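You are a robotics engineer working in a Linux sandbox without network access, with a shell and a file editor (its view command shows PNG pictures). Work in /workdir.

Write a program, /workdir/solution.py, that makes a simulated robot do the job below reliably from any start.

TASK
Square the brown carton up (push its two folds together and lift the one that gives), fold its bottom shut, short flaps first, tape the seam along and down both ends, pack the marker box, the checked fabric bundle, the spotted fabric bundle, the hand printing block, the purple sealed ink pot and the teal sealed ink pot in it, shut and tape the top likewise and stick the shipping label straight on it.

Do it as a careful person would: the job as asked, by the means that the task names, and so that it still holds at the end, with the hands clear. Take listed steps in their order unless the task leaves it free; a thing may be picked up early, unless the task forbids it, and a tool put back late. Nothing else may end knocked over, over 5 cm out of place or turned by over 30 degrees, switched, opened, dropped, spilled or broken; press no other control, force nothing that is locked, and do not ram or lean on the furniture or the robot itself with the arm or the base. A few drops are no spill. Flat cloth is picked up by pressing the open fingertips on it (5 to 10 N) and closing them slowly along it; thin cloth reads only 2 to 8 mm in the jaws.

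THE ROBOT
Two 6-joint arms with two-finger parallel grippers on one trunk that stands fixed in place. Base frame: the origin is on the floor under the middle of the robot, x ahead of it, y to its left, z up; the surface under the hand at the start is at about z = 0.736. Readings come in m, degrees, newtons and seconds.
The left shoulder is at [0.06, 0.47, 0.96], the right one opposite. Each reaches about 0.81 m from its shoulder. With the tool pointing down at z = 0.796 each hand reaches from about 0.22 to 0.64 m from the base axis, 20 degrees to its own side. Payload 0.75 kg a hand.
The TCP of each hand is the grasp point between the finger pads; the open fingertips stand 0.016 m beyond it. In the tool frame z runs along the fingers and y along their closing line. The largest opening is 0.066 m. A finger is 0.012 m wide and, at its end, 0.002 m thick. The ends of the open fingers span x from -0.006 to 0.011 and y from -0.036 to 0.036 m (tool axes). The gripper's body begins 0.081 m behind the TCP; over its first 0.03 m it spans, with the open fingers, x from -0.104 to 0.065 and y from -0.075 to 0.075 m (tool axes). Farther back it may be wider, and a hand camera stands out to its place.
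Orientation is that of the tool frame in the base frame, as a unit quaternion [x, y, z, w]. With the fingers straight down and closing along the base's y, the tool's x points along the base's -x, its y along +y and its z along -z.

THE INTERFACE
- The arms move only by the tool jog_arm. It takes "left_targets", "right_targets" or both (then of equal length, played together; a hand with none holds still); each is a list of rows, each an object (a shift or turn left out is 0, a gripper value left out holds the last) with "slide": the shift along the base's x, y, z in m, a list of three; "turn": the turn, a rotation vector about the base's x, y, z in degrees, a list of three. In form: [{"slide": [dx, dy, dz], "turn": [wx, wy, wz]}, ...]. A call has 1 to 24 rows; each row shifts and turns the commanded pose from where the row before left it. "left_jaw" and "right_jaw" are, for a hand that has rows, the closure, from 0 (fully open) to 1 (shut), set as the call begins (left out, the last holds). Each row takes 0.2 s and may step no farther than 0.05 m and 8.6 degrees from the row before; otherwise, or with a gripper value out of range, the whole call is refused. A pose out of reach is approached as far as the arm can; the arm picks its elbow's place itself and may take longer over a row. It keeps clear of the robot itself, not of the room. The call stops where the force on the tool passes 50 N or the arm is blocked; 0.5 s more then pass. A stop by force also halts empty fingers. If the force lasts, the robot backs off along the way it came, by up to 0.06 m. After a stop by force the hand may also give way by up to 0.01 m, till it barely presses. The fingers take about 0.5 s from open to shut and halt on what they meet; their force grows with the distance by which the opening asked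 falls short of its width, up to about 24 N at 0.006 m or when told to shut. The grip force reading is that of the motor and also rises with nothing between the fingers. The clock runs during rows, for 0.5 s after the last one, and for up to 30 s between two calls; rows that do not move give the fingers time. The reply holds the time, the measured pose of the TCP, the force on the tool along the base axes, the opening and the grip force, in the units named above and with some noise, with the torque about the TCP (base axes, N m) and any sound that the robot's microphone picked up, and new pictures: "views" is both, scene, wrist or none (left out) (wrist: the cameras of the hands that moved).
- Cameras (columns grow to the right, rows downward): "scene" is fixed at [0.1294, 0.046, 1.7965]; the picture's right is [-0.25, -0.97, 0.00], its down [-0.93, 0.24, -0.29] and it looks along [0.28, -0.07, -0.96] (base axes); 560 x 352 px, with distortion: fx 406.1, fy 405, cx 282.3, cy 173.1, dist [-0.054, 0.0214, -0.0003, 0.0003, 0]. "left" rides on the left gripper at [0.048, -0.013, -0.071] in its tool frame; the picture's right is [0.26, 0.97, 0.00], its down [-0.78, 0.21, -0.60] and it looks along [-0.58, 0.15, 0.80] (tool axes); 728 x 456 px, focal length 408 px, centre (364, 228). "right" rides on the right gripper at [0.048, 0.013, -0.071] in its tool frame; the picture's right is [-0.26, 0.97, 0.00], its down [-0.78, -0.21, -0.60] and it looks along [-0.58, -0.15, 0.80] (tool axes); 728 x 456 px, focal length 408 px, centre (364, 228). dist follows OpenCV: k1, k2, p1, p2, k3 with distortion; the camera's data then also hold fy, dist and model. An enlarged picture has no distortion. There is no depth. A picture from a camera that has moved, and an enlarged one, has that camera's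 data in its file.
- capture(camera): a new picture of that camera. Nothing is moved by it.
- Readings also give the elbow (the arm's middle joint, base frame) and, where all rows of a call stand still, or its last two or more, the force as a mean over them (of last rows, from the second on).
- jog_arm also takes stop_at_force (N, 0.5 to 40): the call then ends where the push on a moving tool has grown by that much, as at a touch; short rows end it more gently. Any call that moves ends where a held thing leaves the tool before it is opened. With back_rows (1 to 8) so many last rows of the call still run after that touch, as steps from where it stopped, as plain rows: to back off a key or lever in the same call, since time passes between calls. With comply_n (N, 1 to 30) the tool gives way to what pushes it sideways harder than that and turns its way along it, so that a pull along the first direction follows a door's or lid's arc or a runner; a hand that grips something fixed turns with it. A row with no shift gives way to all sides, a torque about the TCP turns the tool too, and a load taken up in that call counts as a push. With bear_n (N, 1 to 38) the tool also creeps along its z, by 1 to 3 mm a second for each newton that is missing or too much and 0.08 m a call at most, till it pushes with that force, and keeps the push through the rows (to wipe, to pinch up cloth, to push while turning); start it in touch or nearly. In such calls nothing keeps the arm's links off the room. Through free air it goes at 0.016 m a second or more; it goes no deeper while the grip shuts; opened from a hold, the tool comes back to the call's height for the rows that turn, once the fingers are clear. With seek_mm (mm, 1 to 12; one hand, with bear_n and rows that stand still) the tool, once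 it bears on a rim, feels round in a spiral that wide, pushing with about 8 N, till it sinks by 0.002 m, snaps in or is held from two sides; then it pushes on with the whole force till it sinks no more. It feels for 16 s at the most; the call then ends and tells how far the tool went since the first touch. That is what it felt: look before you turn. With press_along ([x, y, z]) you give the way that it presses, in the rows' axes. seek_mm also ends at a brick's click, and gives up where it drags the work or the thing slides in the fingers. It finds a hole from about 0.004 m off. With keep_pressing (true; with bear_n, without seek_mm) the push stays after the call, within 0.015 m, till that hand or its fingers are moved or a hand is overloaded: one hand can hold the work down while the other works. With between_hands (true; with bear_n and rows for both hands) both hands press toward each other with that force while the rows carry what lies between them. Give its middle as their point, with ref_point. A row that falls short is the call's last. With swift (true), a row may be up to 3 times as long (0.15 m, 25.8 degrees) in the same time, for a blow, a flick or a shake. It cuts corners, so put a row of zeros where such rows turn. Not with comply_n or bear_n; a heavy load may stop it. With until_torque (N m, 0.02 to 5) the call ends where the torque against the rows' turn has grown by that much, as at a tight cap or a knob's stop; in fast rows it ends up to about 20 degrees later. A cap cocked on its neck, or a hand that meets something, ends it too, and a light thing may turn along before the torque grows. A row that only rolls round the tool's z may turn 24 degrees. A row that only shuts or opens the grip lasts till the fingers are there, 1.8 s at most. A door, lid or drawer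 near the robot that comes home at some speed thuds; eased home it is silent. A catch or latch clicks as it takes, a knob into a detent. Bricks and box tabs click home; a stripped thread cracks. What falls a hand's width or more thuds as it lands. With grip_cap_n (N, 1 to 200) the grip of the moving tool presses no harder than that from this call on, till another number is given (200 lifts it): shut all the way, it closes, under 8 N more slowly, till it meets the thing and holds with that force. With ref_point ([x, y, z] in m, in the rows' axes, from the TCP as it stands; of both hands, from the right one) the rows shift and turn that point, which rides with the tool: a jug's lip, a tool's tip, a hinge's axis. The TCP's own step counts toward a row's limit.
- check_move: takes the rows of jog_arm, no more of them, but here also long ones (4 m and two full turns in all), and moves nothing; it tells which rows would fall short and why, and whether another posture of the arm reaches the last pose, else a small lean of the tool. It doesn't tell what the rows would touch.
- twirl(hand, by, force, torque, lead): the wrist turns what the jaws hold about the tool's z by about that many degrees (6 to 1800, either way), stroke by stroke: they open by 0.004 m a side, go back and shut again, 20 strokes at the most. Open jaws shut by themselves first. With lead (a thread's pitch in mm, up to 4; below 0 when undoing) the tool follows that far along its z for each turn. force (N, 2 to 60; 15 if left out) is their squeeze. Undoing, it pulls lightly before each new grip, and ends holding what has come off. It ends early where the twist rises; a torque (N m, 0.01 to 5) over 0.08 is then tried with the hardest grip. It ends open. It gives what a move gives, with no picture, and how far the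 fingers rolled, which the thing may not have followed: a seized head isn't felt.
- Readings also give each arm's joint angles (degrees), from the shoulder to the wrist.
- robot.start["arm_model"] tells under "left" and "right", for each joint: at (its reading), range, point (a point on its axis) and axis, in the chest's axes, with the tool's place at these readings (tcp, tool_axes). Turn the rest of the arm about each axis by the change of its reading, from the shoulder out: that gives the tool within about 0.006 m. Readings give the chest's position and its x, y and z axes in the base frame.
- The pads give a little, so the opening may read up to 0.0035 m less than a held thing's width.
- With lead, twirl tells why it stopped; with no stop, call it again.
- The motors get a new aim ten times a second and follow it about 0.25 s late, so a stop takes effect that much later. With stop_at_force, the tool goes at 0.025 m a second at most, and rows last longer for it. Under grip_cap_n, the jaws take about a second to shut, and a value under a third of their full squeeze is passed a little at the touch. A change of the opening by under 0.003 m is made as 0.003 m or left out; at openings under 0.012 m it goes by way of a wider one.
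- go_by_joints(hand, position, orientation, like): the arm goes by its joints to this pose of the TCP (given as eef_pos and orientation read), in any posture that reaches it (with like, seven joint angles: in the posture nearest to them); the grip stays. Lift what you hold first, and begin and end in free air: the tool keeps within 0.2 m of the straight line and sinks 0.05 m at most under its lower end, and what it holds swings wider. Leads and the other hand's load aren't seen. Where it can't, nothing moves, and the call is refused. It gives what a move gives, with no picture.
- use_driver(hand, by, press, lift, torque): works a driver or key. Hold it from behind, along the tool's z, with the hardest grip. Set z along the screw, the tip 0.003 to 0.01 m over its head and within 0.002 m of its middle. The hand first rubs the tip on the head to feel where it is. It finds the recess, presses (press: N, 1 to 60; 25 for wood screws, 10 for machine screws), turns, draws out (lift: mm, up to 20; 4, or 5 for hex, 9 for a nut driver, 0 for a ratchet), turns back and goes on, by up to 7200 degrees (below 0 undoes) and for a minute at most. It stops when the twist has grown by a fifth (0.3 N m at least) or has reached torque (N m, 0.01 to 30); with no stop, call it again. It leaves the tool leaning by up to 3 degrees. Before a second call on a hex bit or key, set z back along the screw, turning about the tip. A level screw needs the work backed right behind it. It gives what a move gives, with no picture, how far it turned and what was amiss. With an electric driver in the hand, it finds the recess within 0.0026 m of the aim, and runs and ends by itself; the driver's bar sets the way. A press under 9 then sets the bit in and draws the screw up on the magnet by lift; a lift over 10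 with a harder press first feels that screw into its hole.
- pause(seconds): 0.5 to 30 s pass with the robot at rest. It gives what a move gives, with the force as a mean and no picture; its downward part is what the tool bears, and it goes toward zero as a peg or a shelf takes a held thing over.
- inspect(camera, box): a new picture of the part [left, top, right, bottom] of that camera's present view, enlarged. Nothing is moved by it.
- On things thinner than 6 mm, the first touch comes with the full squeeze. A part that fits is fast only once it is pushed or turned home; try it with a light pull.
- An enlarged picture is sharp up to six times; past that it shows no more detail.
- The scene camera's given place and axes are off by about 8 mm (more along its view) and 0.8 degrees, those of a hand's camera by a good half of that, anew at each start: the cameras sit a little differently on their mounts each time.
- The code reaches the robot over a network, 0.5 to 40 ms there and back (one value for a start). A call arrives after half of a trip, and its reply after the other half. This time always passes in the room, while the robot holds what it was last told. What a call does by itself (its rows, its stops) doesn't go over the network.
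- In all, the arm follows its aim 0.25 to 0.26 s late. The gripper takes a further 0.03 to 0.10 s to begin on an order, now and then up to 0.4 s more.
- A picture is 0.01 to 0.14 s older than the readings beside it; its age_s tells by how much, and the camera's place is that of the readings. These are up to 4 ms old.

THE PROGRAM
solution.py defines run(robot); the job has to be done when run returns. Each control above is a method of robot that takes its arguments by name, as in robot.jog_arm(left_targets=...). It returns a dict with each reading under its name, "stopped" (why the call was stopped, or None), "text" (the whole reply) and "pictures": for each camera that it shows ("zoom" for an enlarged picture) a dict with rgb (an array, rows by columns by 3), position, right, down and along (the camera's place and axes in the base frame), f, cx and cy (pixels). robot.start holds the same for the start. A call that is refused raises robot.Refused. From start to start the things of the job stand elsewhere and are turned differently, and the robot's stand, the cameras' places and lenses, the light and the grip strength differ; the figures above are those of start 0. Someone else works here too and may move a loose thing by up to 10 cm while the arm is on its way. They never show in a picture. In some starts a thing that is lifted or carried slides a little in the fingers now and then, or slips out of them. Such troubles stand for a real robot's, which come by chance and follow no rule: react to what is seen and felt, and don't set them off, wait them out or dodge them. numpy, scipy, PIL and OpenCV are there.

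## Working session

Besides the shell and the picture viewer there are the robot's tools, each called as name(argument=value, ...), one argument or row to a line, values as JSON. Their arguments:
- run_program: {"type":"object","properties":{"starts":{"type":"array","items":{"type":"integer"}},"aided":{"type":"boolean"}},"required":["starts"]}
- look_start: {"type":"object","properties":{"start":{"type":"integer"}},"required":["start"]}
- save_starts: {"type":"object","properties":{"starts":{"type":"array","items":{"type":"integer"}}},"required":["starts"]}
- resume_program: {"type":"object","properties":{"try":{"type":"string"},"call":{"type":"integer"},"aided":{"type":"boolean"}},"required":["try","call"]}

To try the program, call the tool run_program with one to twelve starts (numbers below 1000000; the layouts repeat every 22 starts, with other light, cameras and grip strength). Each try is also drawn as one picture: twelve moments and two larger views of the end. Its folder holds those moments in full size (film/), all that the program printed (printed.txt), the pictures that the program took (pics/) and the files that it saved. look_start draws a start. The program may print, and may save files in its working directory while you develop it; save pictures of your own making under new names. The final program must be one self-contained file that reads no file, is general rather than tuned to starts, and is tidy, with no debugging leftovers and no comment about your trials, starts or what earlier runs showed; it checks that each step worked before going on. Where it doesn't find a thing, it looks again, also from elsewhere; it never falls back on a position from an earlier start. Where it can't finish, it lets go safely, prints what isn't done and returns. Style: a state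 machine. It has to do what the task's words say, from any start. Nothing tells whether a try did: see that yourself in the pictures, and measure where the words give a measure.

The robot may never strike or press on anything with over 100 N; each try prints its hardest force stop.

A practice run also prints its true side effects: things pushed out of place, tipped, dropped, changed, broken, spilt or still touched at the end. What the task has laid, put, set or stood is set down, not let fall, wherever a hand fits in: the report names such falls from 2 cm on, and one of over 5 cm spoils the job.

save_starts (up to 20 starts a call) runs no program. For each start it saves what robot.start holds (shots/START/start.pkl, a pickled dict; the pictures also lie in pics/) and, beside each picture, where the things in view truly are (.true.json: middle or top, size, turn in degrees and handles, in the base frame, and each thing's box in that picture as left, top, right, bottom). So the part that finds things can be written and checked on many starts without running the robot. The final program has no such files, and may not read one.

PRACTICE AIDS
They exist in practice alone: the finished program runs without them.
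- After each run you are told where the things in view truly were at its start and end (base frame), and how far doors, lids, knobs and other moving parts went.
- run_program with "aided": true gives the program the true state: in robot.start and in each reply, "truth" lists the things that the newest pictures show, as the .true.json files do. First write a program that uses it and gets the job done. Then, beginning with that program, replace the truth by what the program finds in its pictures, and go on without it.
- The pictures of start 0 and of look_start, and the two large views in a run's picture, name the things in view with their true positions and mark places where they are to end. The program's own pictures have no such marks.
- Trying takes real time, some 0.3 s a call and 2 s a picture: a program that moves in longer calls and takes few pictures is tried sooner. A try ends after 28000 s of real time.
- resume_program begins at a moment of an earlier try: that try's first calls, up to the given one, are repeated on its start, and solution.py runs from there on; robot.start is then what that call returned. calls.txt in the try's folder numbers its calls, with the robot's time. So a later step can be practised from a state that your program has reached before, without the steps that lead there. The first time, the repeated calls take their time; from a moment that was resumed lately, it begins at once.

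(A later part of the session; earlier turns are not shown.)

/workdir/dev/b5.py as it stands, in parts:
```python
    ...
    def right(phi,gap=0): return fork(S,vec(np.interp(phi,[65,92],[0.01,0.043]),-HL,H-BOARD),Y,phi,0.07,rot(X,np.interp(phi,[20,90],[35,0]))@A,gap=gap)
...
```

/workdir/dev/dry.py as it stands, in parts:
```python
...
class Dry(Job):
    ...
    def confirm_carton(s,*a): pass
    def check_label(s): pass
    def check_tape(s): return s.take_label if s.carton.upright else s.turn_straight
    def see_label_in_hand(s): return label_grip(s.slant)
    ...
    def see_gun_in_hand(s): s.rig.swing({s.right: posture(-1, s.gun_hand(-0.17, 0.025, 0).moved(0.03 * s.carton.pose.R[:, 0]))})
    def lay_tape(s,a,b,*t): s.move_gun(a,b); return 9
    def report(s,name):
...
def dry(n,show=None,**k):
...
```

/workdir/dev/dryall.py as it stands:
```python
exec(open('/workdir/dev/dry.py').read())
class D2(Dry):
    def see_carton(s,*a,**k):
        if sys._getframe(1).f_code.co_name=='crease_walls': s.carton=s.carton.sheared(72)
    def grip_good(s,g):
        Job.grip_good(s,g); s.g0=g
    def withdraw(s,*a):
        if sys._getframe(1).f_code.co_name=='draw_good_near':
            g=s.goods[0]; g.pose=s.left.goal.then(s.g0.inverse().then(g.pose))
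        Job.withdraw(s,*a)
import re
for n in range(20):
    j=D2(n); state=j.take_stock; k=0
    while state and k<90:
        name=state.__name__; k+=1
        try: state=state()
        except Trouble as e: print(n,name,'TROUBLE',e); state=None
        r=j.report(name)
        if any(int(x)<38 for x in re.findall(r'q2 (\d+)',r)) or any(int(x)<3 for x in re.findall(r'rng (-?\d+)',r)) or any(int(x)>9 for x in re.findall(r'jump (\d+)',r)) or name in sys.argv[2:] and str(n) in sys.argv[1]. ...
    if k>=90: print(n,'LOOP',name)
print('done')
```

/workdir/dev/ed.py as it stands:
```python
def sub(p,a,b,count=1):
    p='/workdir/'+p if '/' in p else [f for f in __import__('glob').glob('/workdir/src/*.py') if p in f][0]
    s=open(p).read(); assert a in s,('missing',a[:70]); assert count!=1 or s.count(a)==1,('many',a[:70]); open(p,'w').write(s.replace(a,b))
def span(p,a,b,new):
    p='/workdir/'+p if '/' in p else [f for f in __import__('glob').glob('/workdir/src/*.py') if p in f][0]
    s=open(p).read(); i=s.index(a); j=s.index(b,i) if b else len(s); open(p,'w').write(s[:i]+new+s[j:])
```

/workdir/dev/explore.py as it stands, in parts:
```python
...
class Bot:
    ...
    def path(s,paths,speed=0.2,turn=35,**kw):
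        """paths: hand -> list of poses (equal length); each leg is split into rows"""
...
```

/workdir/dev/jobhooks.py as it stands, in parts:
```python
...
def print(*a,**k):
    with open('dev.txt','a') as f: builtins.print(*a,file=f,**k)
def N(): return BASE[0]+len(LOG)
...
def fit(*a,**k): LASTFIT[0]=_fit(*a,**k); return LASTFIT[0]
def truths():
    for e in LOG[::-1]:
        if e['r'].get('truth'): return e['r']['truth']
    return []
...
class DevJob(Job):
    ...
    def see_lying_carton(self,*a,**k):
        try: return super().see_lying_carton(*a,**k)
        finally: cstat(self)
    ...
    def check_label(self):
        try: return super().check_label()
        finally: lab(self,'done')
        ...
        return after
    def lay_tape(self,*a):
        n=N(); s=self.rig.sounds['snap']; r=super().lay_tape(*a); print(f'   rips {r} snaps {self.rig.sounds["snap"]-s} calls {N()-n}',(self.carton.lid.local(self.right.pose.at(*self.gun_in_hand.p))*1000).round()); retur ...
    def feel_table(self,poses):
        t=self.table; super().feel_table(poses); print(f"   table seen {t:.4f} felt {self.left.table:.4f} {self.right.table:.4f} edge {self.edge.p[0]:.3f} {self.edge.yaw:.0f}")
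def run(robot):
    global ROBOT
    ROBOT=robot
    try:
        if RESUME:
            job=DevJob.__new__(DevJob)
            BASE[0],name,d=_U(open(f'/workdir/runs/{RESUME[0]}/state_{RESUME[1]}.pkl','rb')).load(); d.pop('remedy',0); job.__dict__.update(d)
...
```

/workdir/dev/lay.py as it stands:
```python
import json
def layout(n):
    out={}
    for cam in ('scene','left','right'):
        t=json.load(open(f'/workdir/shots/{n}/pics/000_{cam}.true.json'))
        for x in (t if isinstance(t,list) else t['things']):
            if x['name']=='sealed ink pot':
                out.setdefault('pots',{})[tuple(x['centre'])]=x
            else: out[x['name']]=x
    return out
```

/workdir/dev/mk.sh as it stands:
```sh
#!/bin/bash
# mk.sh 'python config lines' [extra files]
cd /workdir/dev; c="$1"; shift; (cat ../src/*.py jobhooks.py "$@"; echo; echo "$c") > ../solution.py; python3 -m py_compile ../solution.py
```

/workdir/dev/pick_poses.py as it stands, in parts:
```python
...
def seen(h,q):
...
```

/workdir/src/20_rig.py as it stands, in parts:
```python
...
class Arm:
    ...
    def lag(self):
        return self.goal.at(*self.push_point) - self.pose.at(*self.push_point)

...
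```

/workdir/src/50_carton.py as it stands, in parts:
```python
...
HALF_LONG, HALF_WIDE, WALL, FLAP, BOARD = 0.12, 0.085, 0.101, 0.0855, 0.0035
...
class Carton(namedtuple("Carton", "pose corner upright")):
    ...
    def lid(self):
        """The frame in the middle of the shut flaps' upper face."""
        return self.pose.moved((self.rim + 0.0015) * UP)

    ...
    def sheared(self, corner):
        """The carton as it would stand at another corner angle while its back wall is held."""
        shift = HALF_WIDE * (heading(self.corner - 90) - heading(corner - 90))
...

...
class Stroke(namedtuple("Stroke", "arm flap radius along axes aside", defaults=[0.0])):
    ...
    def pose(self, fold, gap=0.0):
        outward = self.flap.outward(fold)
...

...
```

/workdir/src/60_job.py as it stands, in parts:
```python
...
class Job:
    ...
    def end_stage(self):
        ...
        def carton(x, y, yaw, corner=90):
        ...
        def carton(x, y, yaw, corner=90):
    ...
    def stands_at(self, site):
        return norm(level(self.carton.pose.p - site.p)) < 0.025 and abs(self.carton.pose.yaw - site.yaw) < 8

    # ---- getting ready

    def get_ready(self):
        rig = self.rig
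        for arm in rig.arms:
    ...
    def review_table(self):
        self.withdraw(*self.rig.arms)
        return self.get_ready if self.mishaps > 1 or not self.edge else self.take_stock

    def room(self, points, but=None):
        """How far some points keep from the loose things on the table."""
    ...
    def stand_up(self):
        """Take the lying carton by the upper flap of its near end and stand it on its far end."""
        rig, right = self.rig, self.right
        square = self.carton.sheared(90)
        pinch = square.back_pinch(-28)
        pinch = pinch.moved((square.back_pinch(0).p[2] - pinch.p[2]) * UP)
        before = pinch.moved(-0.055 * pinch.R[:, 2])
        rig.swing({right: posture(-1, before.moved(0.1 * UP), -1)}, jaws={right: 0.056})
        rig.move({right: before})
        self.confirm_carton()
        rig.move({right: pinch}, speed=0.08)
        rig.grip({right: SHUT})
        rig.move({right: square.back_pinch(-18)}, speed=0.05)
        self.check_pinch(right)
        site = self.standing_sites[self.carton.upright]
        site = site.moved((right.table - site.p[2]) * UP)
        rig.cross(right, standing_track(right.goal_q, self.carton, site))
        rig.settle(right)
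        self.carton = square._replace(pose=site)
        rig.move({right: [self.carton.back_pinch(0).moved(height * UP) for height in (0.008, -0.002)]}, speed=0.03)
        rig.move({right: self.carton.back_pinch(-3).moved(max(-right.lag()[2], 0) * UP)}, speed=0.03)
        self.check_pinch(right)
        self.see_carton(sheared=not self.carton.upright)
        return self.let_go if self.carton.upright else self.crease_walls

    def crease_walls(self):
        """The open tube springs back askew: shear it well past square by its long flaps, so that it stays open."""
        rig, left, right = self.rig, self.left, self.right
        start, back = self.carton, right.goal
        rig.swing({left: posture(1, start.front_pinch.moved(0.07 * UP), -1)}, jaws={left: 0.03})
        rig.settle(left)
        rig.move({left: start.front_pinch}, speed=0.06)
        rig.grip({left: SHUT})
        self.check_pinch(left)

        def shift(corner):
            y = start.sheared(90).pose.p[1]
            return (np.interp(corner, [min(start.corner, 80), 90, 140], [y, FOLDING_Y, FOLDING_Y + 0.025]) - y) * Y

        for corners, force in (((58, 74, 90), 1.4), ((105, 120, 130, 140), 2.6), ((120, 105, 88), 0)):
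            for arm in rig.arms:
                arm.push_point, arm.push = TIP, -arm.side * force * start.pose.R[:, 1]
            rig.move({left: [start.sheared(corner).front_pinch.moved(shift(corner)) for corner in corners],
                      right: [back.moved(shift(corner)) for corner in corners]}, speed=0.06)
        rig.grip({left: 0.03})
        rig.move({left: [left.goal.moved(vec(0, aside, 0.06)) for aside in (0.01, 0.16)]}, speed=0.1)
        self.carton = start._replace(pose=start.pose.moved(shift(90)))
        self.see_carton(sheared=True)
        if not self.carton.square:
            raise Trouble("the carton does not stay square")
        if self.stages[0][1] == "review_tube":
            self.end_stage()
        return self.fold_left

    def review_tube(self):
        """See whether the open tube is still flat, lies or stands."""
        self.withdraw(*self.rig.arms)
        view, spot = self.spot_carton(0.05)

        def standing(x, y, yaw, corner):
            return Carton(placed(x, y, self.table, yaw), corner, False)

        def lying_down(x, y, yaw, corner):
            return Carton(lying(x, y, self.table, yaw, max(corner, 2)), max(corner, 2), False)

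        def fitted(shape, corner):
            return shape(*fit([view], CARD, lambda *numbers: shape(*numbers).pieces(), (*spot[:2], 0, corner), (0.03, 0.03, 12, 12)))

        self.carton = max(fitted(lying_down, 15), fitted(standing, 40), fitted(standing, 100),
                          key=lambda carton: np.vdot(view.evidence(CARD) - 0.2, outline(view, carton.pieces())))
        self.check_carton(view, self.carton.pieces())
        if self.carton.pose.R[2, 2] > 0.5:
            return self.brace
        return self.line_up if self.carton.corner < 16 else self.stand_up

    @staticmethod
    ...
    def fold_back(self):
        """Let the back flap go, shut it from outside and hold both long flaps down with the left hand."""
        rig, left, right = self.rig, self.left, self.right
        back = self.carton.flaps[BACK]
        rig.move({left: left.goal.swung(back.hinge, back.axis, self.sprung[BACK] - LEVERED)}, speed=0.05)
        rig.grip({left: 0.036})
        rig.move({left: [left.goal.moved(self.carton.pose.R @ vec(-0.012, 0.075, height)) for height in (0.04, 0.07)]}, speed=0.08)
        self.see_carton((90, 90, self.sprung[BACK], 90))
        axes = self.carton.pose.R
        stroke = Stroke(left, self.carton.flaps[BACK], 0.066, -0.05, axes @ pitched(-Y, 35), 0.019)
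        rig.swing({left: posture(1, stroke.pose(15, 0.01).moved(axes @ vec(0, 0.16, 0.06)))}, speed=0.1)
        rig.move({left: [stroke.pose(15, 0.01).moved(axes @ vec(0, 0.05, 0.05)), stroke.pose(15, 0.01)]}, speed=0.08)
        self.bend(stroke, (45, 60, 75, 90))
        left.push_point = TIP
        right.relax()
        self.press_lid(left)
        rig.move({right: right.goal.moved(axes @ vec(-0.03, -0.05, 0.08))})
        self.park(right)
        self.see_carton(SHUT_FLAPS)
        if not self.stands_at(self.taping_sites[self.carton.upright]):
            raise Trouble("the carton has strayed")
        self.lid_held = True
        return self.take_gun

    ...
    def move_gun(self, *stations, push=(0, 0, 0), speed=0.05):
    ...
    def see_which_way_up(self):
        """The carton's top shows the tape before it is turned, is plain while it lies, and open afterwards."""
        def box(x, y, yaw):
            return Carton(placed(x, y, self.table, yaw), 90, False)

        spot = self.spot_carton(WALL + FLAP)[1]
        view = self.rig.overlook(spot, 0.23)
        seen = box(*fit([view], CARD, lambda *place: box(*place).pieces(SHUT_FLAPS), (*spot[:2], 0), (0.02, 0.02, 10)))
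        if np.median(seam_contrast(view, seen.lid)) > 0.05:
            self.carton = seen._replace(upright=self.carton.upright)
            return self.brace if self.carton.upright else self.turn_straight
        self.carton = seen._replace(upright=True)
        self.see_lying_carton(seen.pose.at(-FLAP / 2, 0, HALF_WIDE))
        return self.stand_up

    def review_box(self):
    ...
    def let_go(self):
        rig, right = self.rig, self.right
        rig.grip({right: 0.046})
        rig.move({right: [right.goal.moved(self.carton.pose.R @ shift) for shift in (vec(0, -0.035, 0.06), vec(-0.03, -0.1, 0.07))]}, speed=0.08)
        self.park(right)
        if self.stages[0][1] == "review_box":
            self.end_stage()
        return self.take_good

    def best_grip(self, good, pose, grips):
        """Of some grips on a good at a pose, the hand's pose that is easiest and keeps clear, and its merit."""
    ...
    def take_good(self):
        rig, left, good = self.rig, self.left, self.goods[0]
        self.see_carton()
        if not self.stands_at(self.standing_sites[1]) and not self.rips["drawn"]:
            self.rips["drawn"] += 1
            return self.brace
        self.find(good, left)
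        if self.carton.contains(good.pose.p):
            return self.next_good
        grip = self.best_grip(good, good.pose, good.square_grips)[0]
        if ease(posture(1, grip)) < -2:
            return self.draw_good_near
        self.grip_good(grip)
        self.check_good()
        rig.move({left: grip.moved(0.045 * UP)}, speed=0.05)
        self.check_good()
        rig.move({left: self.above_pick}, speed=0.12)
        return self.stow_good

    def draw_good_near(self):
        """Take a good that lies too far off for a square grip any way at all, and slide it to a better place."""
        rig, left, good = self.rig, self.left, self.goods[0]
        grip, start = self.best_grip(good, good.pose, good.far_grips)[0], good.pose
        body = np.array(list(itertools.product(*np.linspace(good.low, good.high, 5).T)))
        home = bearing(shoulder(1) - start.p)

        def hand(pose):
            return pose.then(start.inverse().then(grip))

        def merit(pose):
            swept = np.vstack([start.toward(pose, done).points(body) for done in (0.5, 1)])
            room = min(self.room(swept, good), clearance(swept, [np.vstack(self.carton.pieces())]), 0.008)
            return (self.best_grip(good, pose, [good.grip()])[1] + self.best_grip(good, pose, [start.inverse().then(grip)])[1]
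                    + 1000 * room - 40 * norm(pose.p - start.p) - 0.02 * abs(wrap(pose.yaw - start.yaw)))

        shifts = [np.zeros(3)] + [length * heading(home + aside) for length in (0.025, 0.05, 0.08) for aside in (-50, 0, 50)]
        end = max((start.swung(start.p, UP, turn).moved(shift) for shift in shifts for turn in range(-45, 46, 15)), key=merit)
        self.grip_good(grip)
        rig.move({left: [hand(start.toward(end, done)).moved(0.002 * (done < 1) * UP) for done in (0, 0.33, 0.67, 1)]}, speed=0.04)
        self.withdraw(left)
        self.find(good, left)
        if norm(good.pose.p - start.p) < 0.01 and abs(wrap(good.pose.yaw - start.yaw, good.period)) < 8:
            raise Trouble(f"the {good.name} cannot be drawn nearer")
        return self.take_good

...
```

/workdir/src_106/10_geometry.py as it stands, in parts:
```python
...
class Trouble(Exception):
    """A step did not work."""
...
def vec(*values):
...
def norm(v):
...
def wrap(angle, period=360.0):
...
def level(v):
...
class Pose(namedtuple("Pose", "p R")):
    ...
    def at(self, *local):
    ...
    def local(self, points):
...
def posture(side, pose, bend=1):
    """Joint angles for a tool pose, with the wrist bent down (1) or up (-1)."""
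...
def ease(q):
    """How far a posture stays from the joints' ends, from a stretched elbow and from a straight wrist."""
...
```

```bash
cd /workdir; cat src/50_carton.py src/45_things.py
```

```text
# -------------------------------------------------------------- the carton
# Its frame has the origin in the middle of the end that it stands on, x toward the back wall, y along the seam
# toward the left wall and z up the walls. `corner` is the angle between its walls: 2 when flat, 90 when square.

HALF_LONG, HALF_WIDE, WALL, FLAP, BOARD = 0.12, 0.085, 0.101, 0.0855, 0.0035
TUBE = WALL + 2 * FLAP
STRADDLE, LEVERED = 55, 46
CARD = ("card", "tape")
LEFT, RIGHT, BACK, FRONT = range(4)
OPEN_FLAPS, SHUT_FLAPS = (0,) * 4, (90,) * 4


def lying(x, y, table, yaw, corner):
    """The frame of a carton that lies on its front wall, its middle over (x, y) and its bottom toward the robot."""
    away = heading(yaw)
    return Pose(vec(x, y, table + BOARD + HALF_WIDE * sin(corner)) + away * TUBE / 2,
                np.column_stack([UP, np.cross(UP, away), -away]))


class Flap:
    """One of the four upper flaps; its fold is 0 when it stands in line with its wall and 90 when it is shut."""

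    def __init__(self, index, hinge, inward, up, half_length):
        self.index, self.hinge, self.inward, self.up, self.half_length = index, hinge, inward, up, half_length
        self.axis = np.cross(up, inward)

    def outward(self, fold):
        return self.up * sin(fold) - self.inward * cos(fold)

    def point(self, fold, radius, along):
        """A point of its outer face."""
        return (self.hinge + self.axis * along + radius * (self.up * cos(fold) + self.inward * sin(fold))
                + BOARD * self.outward(fold))

    def sheet(self, fold, length):
        outer = [self.point(fold, radius, along) for radius in (0, length) for along in (-self.half_length, self.half_length)]
        return np.vstack([outer, outer - BOARD * self.outward(fold)])

    def torque(self, fold):
        """About what it takes to crease it (N m)."""
        return np.interp(fold, [0, 5, 22, 55, 75, 90], [0, 1.8, 3.2, 3.9, 3.9, 3.2]) * self.half_length


class Carton(namedtuple("Carton", "pose corner upright")):
    """The carton as it was last seen; it is upright once it stands on its shut bottom."""

    @property
    def rim(self):
        return WALL + (BOARD if self.upright else FLAP)

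    @property
    def lid(self):
        """The frame in the middle of the shut flaps' upper face."""
        return self.pose.moved((self.rim + 0.0015) * UP)

    @property
    def middle(self):
        return self.pose.at(0, 0, (self.rim + FLAP) / 2)

    @property
    def square(self):
        return abs(self.corner - 90) < 11

    def contains(self, point):
        return (np.abs(self.pose.local(point)[:2]) < (HALF_WIDE, HALF_LONG)).all()

    def sheared(self, corner):
        """The carton as it would stand at another corner angle while its back wall is held."""
        shift = HALF_WIDE * (heading(self.corner - 90) - heading(corner - 90))
        return Carton(self.pose.moved(self.pose.R @ shift), corner, self.upright)

    @property
    def flaps(self):
        across = heading(self.corner - 90)
        ends = [(sign * HALF_LONG * Y - BOARD * UP, -sign * heading(self.corner), HALF_WIDE) for sign in (1, -1)]
        sides = [(sign * HALF_WIDE * across, -sign * X, HALF_LONG) for sign in (1, -1)]
        return [Flap(index, self.pose.at(*(hinge + self.rim * UP)), self.pose.R @ inward, self.pose.R[:, 2], half_length)
                for index, (hinge, inward, half_length) in enumerate(ends + sides)]

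    def pinch(self, side):
        """The right hand's pose on the upright back (1) or front (-1) flap."""
        return self.lid.then(tip_at(vec(side * (HALF_WIDE + BOARD / 2), -0.04, FLAP - 0.035), pitched(Y, 36)))

    @property
    def front_pinch(self):
        """The left hand's pose on the front flap, with its camera upward."""
        flap = self.flaps[FRONT]
        return tip_at(flap.point(0, FLAP - 0.023, 0.025), self.pose.R @ frame(vec(0, -sin(48), -cos(48)), -X))

    def back_pinch(self, bend):
        """The right hand's pose on the back flap with its camera upward, and with that flap bent in."""
        hand = tip_at(vec(HALF_WIDE + BOARD / 2, -0.04, self.rim + FLAP - 0.04), frame(vec(0, sin(30), -cos(30)), X))
        return self.pose.then(hand.swung(vec(HALF_WIDE, 0, self.rim), Y, -bend))

    def at_corners(self, side, pose, gap=0.0):
        """A hand's pose with its open jaws astride the back left or the front right edge, were the carton at a pose."""
        skew = 18 + 0.45 * pose.yaw
        way = -side * heading(90 - skew)
        between = side * (vec(HALF_WIDE + BOARD, HALF_LONG + BOARD, 0) - WIDE / 2 * heading(skew)) + 0.67 * self.rim * UP
        return pose.then(tip_at(between - 0.003 * way + side * gap * heading(60), pitched(way, 55)))

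    def pieces(self, folds=OPEN_FLAPS):
        pieces = [flap.sheet(fold, FLAP) for flap, fold in zip(self.flaps, folds)]
        walls = [flap.sheet(0, -self.pose.local(flap.hinge)[2]) for flap in self.flaps]
        return pieces + ([np.vstack(walls)] if self.upright else walls)


def flat_carton(x, y, yaw, table):
    return [np.vstack(Carton(lying(x, y, table, yaw, 2), 2, False).pieces())]


def straddle(crease, yaw, corner, gap=0.0):
    """Tool poses (left, right) in which the open jaws straddle the two folds of a carton that rests on a crease."""
    left = heading(yaw + 90)
    front = atan2(HALF_WIDE * sin(corner), HALF_LONG + HALF_WIDE * cos(corner)) * np.interp(corner, [2, 20], [0, 1])
    front += np.interp(corner, [70, 120], [0, 8])
    end = corner - front
    spread = np.interp(corner, [2, 45, 90], [12, 14, 25])
    poses = []
    for side, length, lower, upper in ((1, 2 * HALF_LONG, front, end), (-1, 2 * HALF_WIDE, end, front)):
        out, tilt = side * left, upper + spread
        fold = crease + length * (out * cos(lower) + UP * sin(lower))
        tip = fold + out * gap - UP * np.interp(corner, [18, 30], [0.0015 if side > 0 else 0.003, 0])
        axes = frame(-out * sin(tilt) - UP * cos(tilt), left * cos(tilt) - side * UP * sin(tilt))
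        poses.append(tip_at(tip, axes, side * WIDE / 2))
    return poses


def standing_track(q, carton, end):
    """The right arm's joint track that turns the pinched carton to another frame, just clear of the table."""
    start, square = carton.sheared(90).pose, Carton(placed(0, 0, 0, 0), 90, carton.upright)
    corners = np.vstack(square.sheared(min(carton.corner + 16, 90)).pieces())
    middle, final, track = corners.mean(0), posture(-1, end.moved(0.012 * UP).then(square.back_pinch(-7))), []
    for done in np.linspace(0, 1, 37)[1:]:
        even = q + (final - q) * done
        held = square.back_pinch(np.interp(done, [0, 0.3, 1], [-18, -4, -7])).inverse()
        wanted = start.at(*middle) * (1 - done) + end.at(*middle) * done
        wanted[2] = end.p[2] + np.interp(done, [0, 0.2, 0.5, 1], [0, 0, 0.018, 0.012])

        def miss(arm_joints):
            tube = tool_pose(-1, np.r_[arm_joints, even[3:]]).then(held)
            return np.r_[tube.at(*middle)[:2], tube.points(corners)[:, 2].min()] - wanted

        track.append(np.r_[optimize.least_squares(miss, even[:3]).x, even[3:]])
    return track


def touching(point, outward, axes, aside=0.0):
    """The tool pose in which the edge of a fingertip rests on a face at a point."""
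    return tip_at(point + outward * (np.abs(outward @ axes) @ vec(0.006, 0.0012, 0)), axes, aside)


def seam_contrast(view, lid):
    """How much the lid's middle differs from the card on either side, at places all along the seam."""
    def shade(y, low, high):
        points = [(side * x, y + along, 0) for side in (1, -1) for x in np.linspace(low, high, 6) for along in (-0.003, 0, 0.003)]
        return np.median(view.shades_at(lid.points(points)), axis=0)

    return np.array([norm(shade(y, 0.004, 0.014) - shade(y, 0.045, 0.07)) for y in np.arange(-0.11, 0.111, 0.02)])


def at_ends(side, pivot, gap=0.0):
    """A hand's pose with its shut fingers on an end wall; their ends only grip when they meet it nearly square."""
    outward = side * Y
    return pivot.then(touching((HALF_LONG + BOARD + gap) * outward, outward, pitched(-outward, 83)))


class Stroke(namedtuple("Stroke", "arm flap radius along axes aside", defaults=[0.0])):
    """How a fingertip folds a flap: where it touches the flap, and how the hand is held."""

    def point(self, fold):
        return self.flap.point(fold, self.radius, self.along)

    def pose(self, fold, gap=0.0):
        outward = self.flap.outward(fold)
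        return touching(self.point(fold) + gap * outward, outward, self.axes, self.aside)

    def force(self, fold):
        return self.flap.torque(fold) / self.radius


class Good(Thing):
    """A thing to pack. `hold` tells where the fingers take it (along it, how high, how wide it is there) and how the
    hand leans; `slot` is its pose in the carton, and `turns` are the headings from which it looks the same."""

    def __init__(self, name, colour, pieces, patch, period, hold, slot):
        super().__init__(name, (colour,), pieces, patch, period)
        self.along, self.height, self.width, self.lean = hold
        self.slot, self.gape = placed(*slot), min(self.width + 0.02, WIDE)

    def grip(self, roll=0.0):
        """The hand's pose in the good's frame."""
        return tip_at(vec(self.along, 0, self.height + 0.02 * abs(sin(roll))), rot(X, roll) @ pitched(X, self.lean))

    @property
    def square_grips(self):
        return [self.grip(roll) for roll in (0, 4, -4, 8, -8)]

    @property
    def far_grips(self):
        """Grips that reach farther, as they lean more and may sit askew."""
        along = -0.025 if self.period == 180 else self.along
        return [tip_at(vec(along, 0, self.height + 0.02 * abs(sin(roll))), rot(heading(skew), roll) @ pitched(heading(skew), 34))
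                for skew in ((0, 10, -10, 18, -18) if self.period > 15 else (0,)) for roll in (0, 5, -5, 10, -10, 14, -14)]

    def stowed(self):
        """The hand's pose in the carton. It only just fits between the long flaps, so it rolls to reach aside."""
        upright = self.slot.then(self.grip())
        rolled = [upright.swung(upright.at(*TIP), Y, roll) for roll in np.arange(-25, 25, 0.5)]
        hand = min(rolled, key=lambda pose: abs(pose.at(*RAIL)[0]))
        foot = np.vstack(self.pieces) * vec(1, 1, 0)
        return hand.moved((self.slot.p[2] - hand.then(self.grip().inverse()).points(foot)[:, 2].min()) * UP)


def goods():
    box = [brick((-0.055, -0.0225, 0), (0.055, 0.0225, 0.02))]
    bundle = [brick((-0.049, -0.02, 0.005), (0.049, 0.02, 0.028))]
    block = [brick((-0.024, -0.024, 0.003), (0.024, 0.024, 0.02)), drum(0, 0, 0.011, 0.02, 0.043)]
    pot = [drum(0, 0, 0.022, 0.03, 0.041)]
    return [
        Good("marker box", "blue", box, 0.07, 180, (-0.022, 0.005, 0.045, 25), (0.033, -0.056, 0.007, -90)),
        Good("checked fabric bundle", "pink", bundle, 0.08, 180, (0.024, 0.007, 0.042, 2), (0.036, 0.061, 0.006, -90)),
        Good("spotted fabric bundle", "green", bundle, 0.08, 180, (0.025, 0.007, 0.042, 2), (-0.036, 0.063, 0.006, -90)),
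        Good("hand printing block", "card", block, 0.05, 90, (0.004, 0.024, 0.024, 34), (-0.034, -0.074, 0.007, -96)),
        Good("purple ink pot", "purple", pot, 0.045, 15, (0.004, 0.023, 0.044, 26), (-0.036, -0.018, 0.006, -96)),
        Good("teal ink pot", "teal", pot, 0.045, 15, (0.003, 0.023, 0.044, 22), (0.032, -0.044, 0.027, -90))]


def tape_gun():
    return Thing("tape gun", ("red", "tape"), [drum(-0.1045, 0.059, 0.054, -0.024, 0.024),
                                               brick((-0.294, 0.023, -0.012), (-0.165, 0.045, 0.012))], 0.11, 360, (-0.1045, 0.059))


def shipping_label():
    return Thing("shipping label", ("white",), [brick((-0.057, -0.038, 0), (0.057, 0.038, 0))], 0.09, 180)


# The gun's frame has its origin in the roller, x from the handle toward the roller and z along the roller's axle.
ROLLER, GUN_HEIGHT, HANDLE, LABEL_HEIGHT = 0.012, 0.029, 0.022, 0.075
GUN_GRIP = tip_at(vec(-0.169, 0.034, -0.024), pitched(X, 43))
GUN_TAPE = [drum(-0.1045, 0.059, 0.054, -0.024, 0.024),
            np.vstack([drum(0, 0, ROLLER, -0.024, 0.024), drum(-0.06, 0.07, 0.001, -0.024, 0.024)])]


def gun_held(droop=1.5, along=0.0, across=0.0):
    """The gun's pose in the tool frame, once it has turned and slid between the fingers."""
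    return GUN_GRIP.inverse().then(placed(along, 0, across, 0).swung(vec(-0.224, 0, 0.012), Y, droop))


def label_grip(slant):
    """The hand's pose in the label's frame; it comes from the right, at this angle to the label's length."""
    return tip_at(vec(-0.051, -0.02, 0), frame(heading(slant) * sin(78) - UP * cos(78), -UP))


def hanging_label():
    """The three thirds of the label as they hang from the fingers, in the frame that it was taken in."""
    edges = np.cumsum([vec(-0.057, 0, 0)] + [0.038 * vec(cos(droop), 0, -sin(droop)) for droop in (4, 18, 24)], axis=0)
    held = placed(0, 0, 0, 0).swung(vec(-0.051, -0.02, 0), X, -22)
    return [held.points([edge + y * Y for edge in pair for y in (-0.038, 0.038)]) for pair in zip(edges, edges[1:])]


def gun_taping(y, z, lean):
    """The gun's pose in the frame of the carton's lid, with its roller on the seam's plane."""
    forward, aside = -UP * cos(lean) - Y * sin(lean), -Y * cos(lean) + UP * sin(lean)
    return Pose(vec(0, y, z), np.column_stack([forward, aside, np.cross(forward, aside)]))
```

```bash
cd /workdir; cat > tmp/e110.py <<'EOF'
import sys; sys.path.insert(0,'/workdir/dev')
from ed import *
J='60_'
sub(J,'''        self.see_carton(sheared=not self.carton.upright)
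        return self.let_go if''','''        self.see_carton(sheared=not self.carton.upright)
        self.end_stage()
        return self.let_go if''')
sub(J,'''        if self.stages[0][1] == "review_tube":
            self.end_stage()
''','')
sub(J,'''        if self.stages[0][1] == "review_box":
            self.end_stage()
''','')
sub(J,'''        if self.carton.pose.R[2, 2] > 0.5:
            return self.brace
        return self.line_up if self.carton.corner < 16 else self.stand_up
''','''        if self.carton.pose.R[2, 2] < 0.5:
            return self.line_up if self.carton.corner < 16 else self.stand_up
        self.end_stage()
        return self.brace
''')
sub(J,'''        if np.median(seam_contrast(view, seen.lid)) > 0.05:
            self.carton = seen._replace(upright=self.carton.upright)
            return self.brace if self.carton.upright else self.turn_straight
        self.carton = seen._replace(upright=True)
        self.see_lying_carton(seen.pose.at(-FLAP / 2, 0, HALF_WIDE))
        return self.stand_up
''','''        lies = np.median(seam_contrast(view, seen.lid)) < 0.05
        self.carton = seen._replace(upright=bool(lies or self.carton.upright))
        if lies:
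            self.see_lying_carton(seen.pose.at(-FLAP / 2, 0, HALF_WIDE))
            return self.stand_up
        if not self.carton.upright:
            return self.turn_straight
        self.end_stage()
        return self.brace
''')
sub(J,'''        if not self.stands_at(self.standing_sites[1]) and not self.rips["drawn"]:
            self.rips["drawn"] += 1
            return self.brace
''','''        self.check_site(self.standing_sites[1])
''')
sub(J,'''        if not self.stands_at(self.taping_sites[self.carton.upright]):
            raise Trouble("the carton has strayed")
''','''        self.check_site(self.taping_sites[self.carton.upright])
''')
sub(J,'''abs(self.carton.pose.yaw - site.yaw) < 8
''','''abs(self.carton.pose.yaw - site.yaw) < 8

    def check_site(self, site):
        if not self.stands_at(site):
            raise Trouble("the carton has strayed from its place")
''')
sub(J,'''        self.withdraw(*self.rig.arms)
        return self.take_good
''','''        self.withdraw(*self.rig.arms)
        self.see_carton()
        return self.take_good if self.stands_at(self.standing_sites[1]) else self.brace
''')
sub(J,'''        grip = self.best_grip(good, good.pose, good.square_grips)[0]
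        if ease(posture(1, grip)) < -2:
            return self.draw_good_near
''','''        grip = self.square_grip(good)
        if not grip:
            return self.draw_good_near
''')
sub(J,'''    @property
    def above_pick''','''    def square_grip(self, good):
        """The grip with which a good can be stowed, if the hand can take it so where it lies."""
        grip = self.best_grip(good, good.pose, good.square_grips)[0]
        return grip if ease(posture(1, grip)) > -2 else None

    @property
    def above_pick''')
sub(J,'''        if norm(good.pose.p - start.p) < 0.01 and abs(wrap(good.pose.yaw - start.yaw, good.period)) < 8:
            raise Trouble(f"the {good.name} cannot be drawn nearer")
''','''        if not self.square_grip(good):
            raise Trouble(f"the {good.name} is still out of reach")
''')
H='dev/jobhooks.py'
span(H,'    def lay_tape(self,*a):','    def feel_table','''    def lay_tape(self,*a):
        n=N(); s=self.rig.sounds['snap']
        try: super().lay_tape(*a)
        finally: print(f'   {a[0]} rips {self.rips[a[0]]} snaps {self.rig.sounds["snap"]-s} calls {N()-n}',(self.carton.lid.local(self.right.pose.at(*self.gun_in_hand.p))*1000).round())
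    def stands_at(self,site):
        print(f'      site off {norm(level(self.carton.pose.p-site.p))*1000:.0f} {self.carton.pose.yaw-site.yaw:.0f}'); return super().stands_at(site)
    def press_lid(self,arm):
        try: super().press_lid(arm)
        finally: print(f'      lid {arm.name[0]} lag',(arm.lag()*1000).round())
''')
sub(H,'def truths():','''_sc=seam_contrast
def seam_contrast(*a):
    c=_sc(*a); print(f'      contrast {c.min():.2f} {np.median(c):.2f}'); return c
def truths():''')
D='dev/dry.py'
sub(D,"def check_label(s): pass","def check_label(s): s.end_stage()")
sub(D,"def check_tape(s): return","def check_tape(s): s.end_stage(); return")
sub(D,"def lay_tape(s,a,b,*t): s.move_gun(a,b); return 9","""def lay_tape(s,n,a,b,*t): s.move_gun(a,b)
    def see_which_way_up(s):
        s.carton=s.carton._replace(upright=True); s.see_lying_carton(vec(0.3435,-0.05,0)); return s.stand_up""")
sub('dev/dryall.py','sheared(72)','sheared(88)')
sub('dev/dryall.py',"    if k>=90","    if j.stages: print(n,'LEFT',j.stages[0])\n    if k>=90")
EOF
python3 tmp/e110.py && dev/mk.sh "SNAPS=('fold_back','tape_far_end','let_go'); STOP=None" && time python3 dev/dryall.py 2>&1 | tail -40
```

```text
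13 stand_up       t=354 | R q2 18 q4 12 rng 7 jump 8
13 stow_good      t=474 | L q2 36 q4 83 rng 12 jump 4
done
real	0m26.108s
user	0m26.222s
sys	0m0.048s
```

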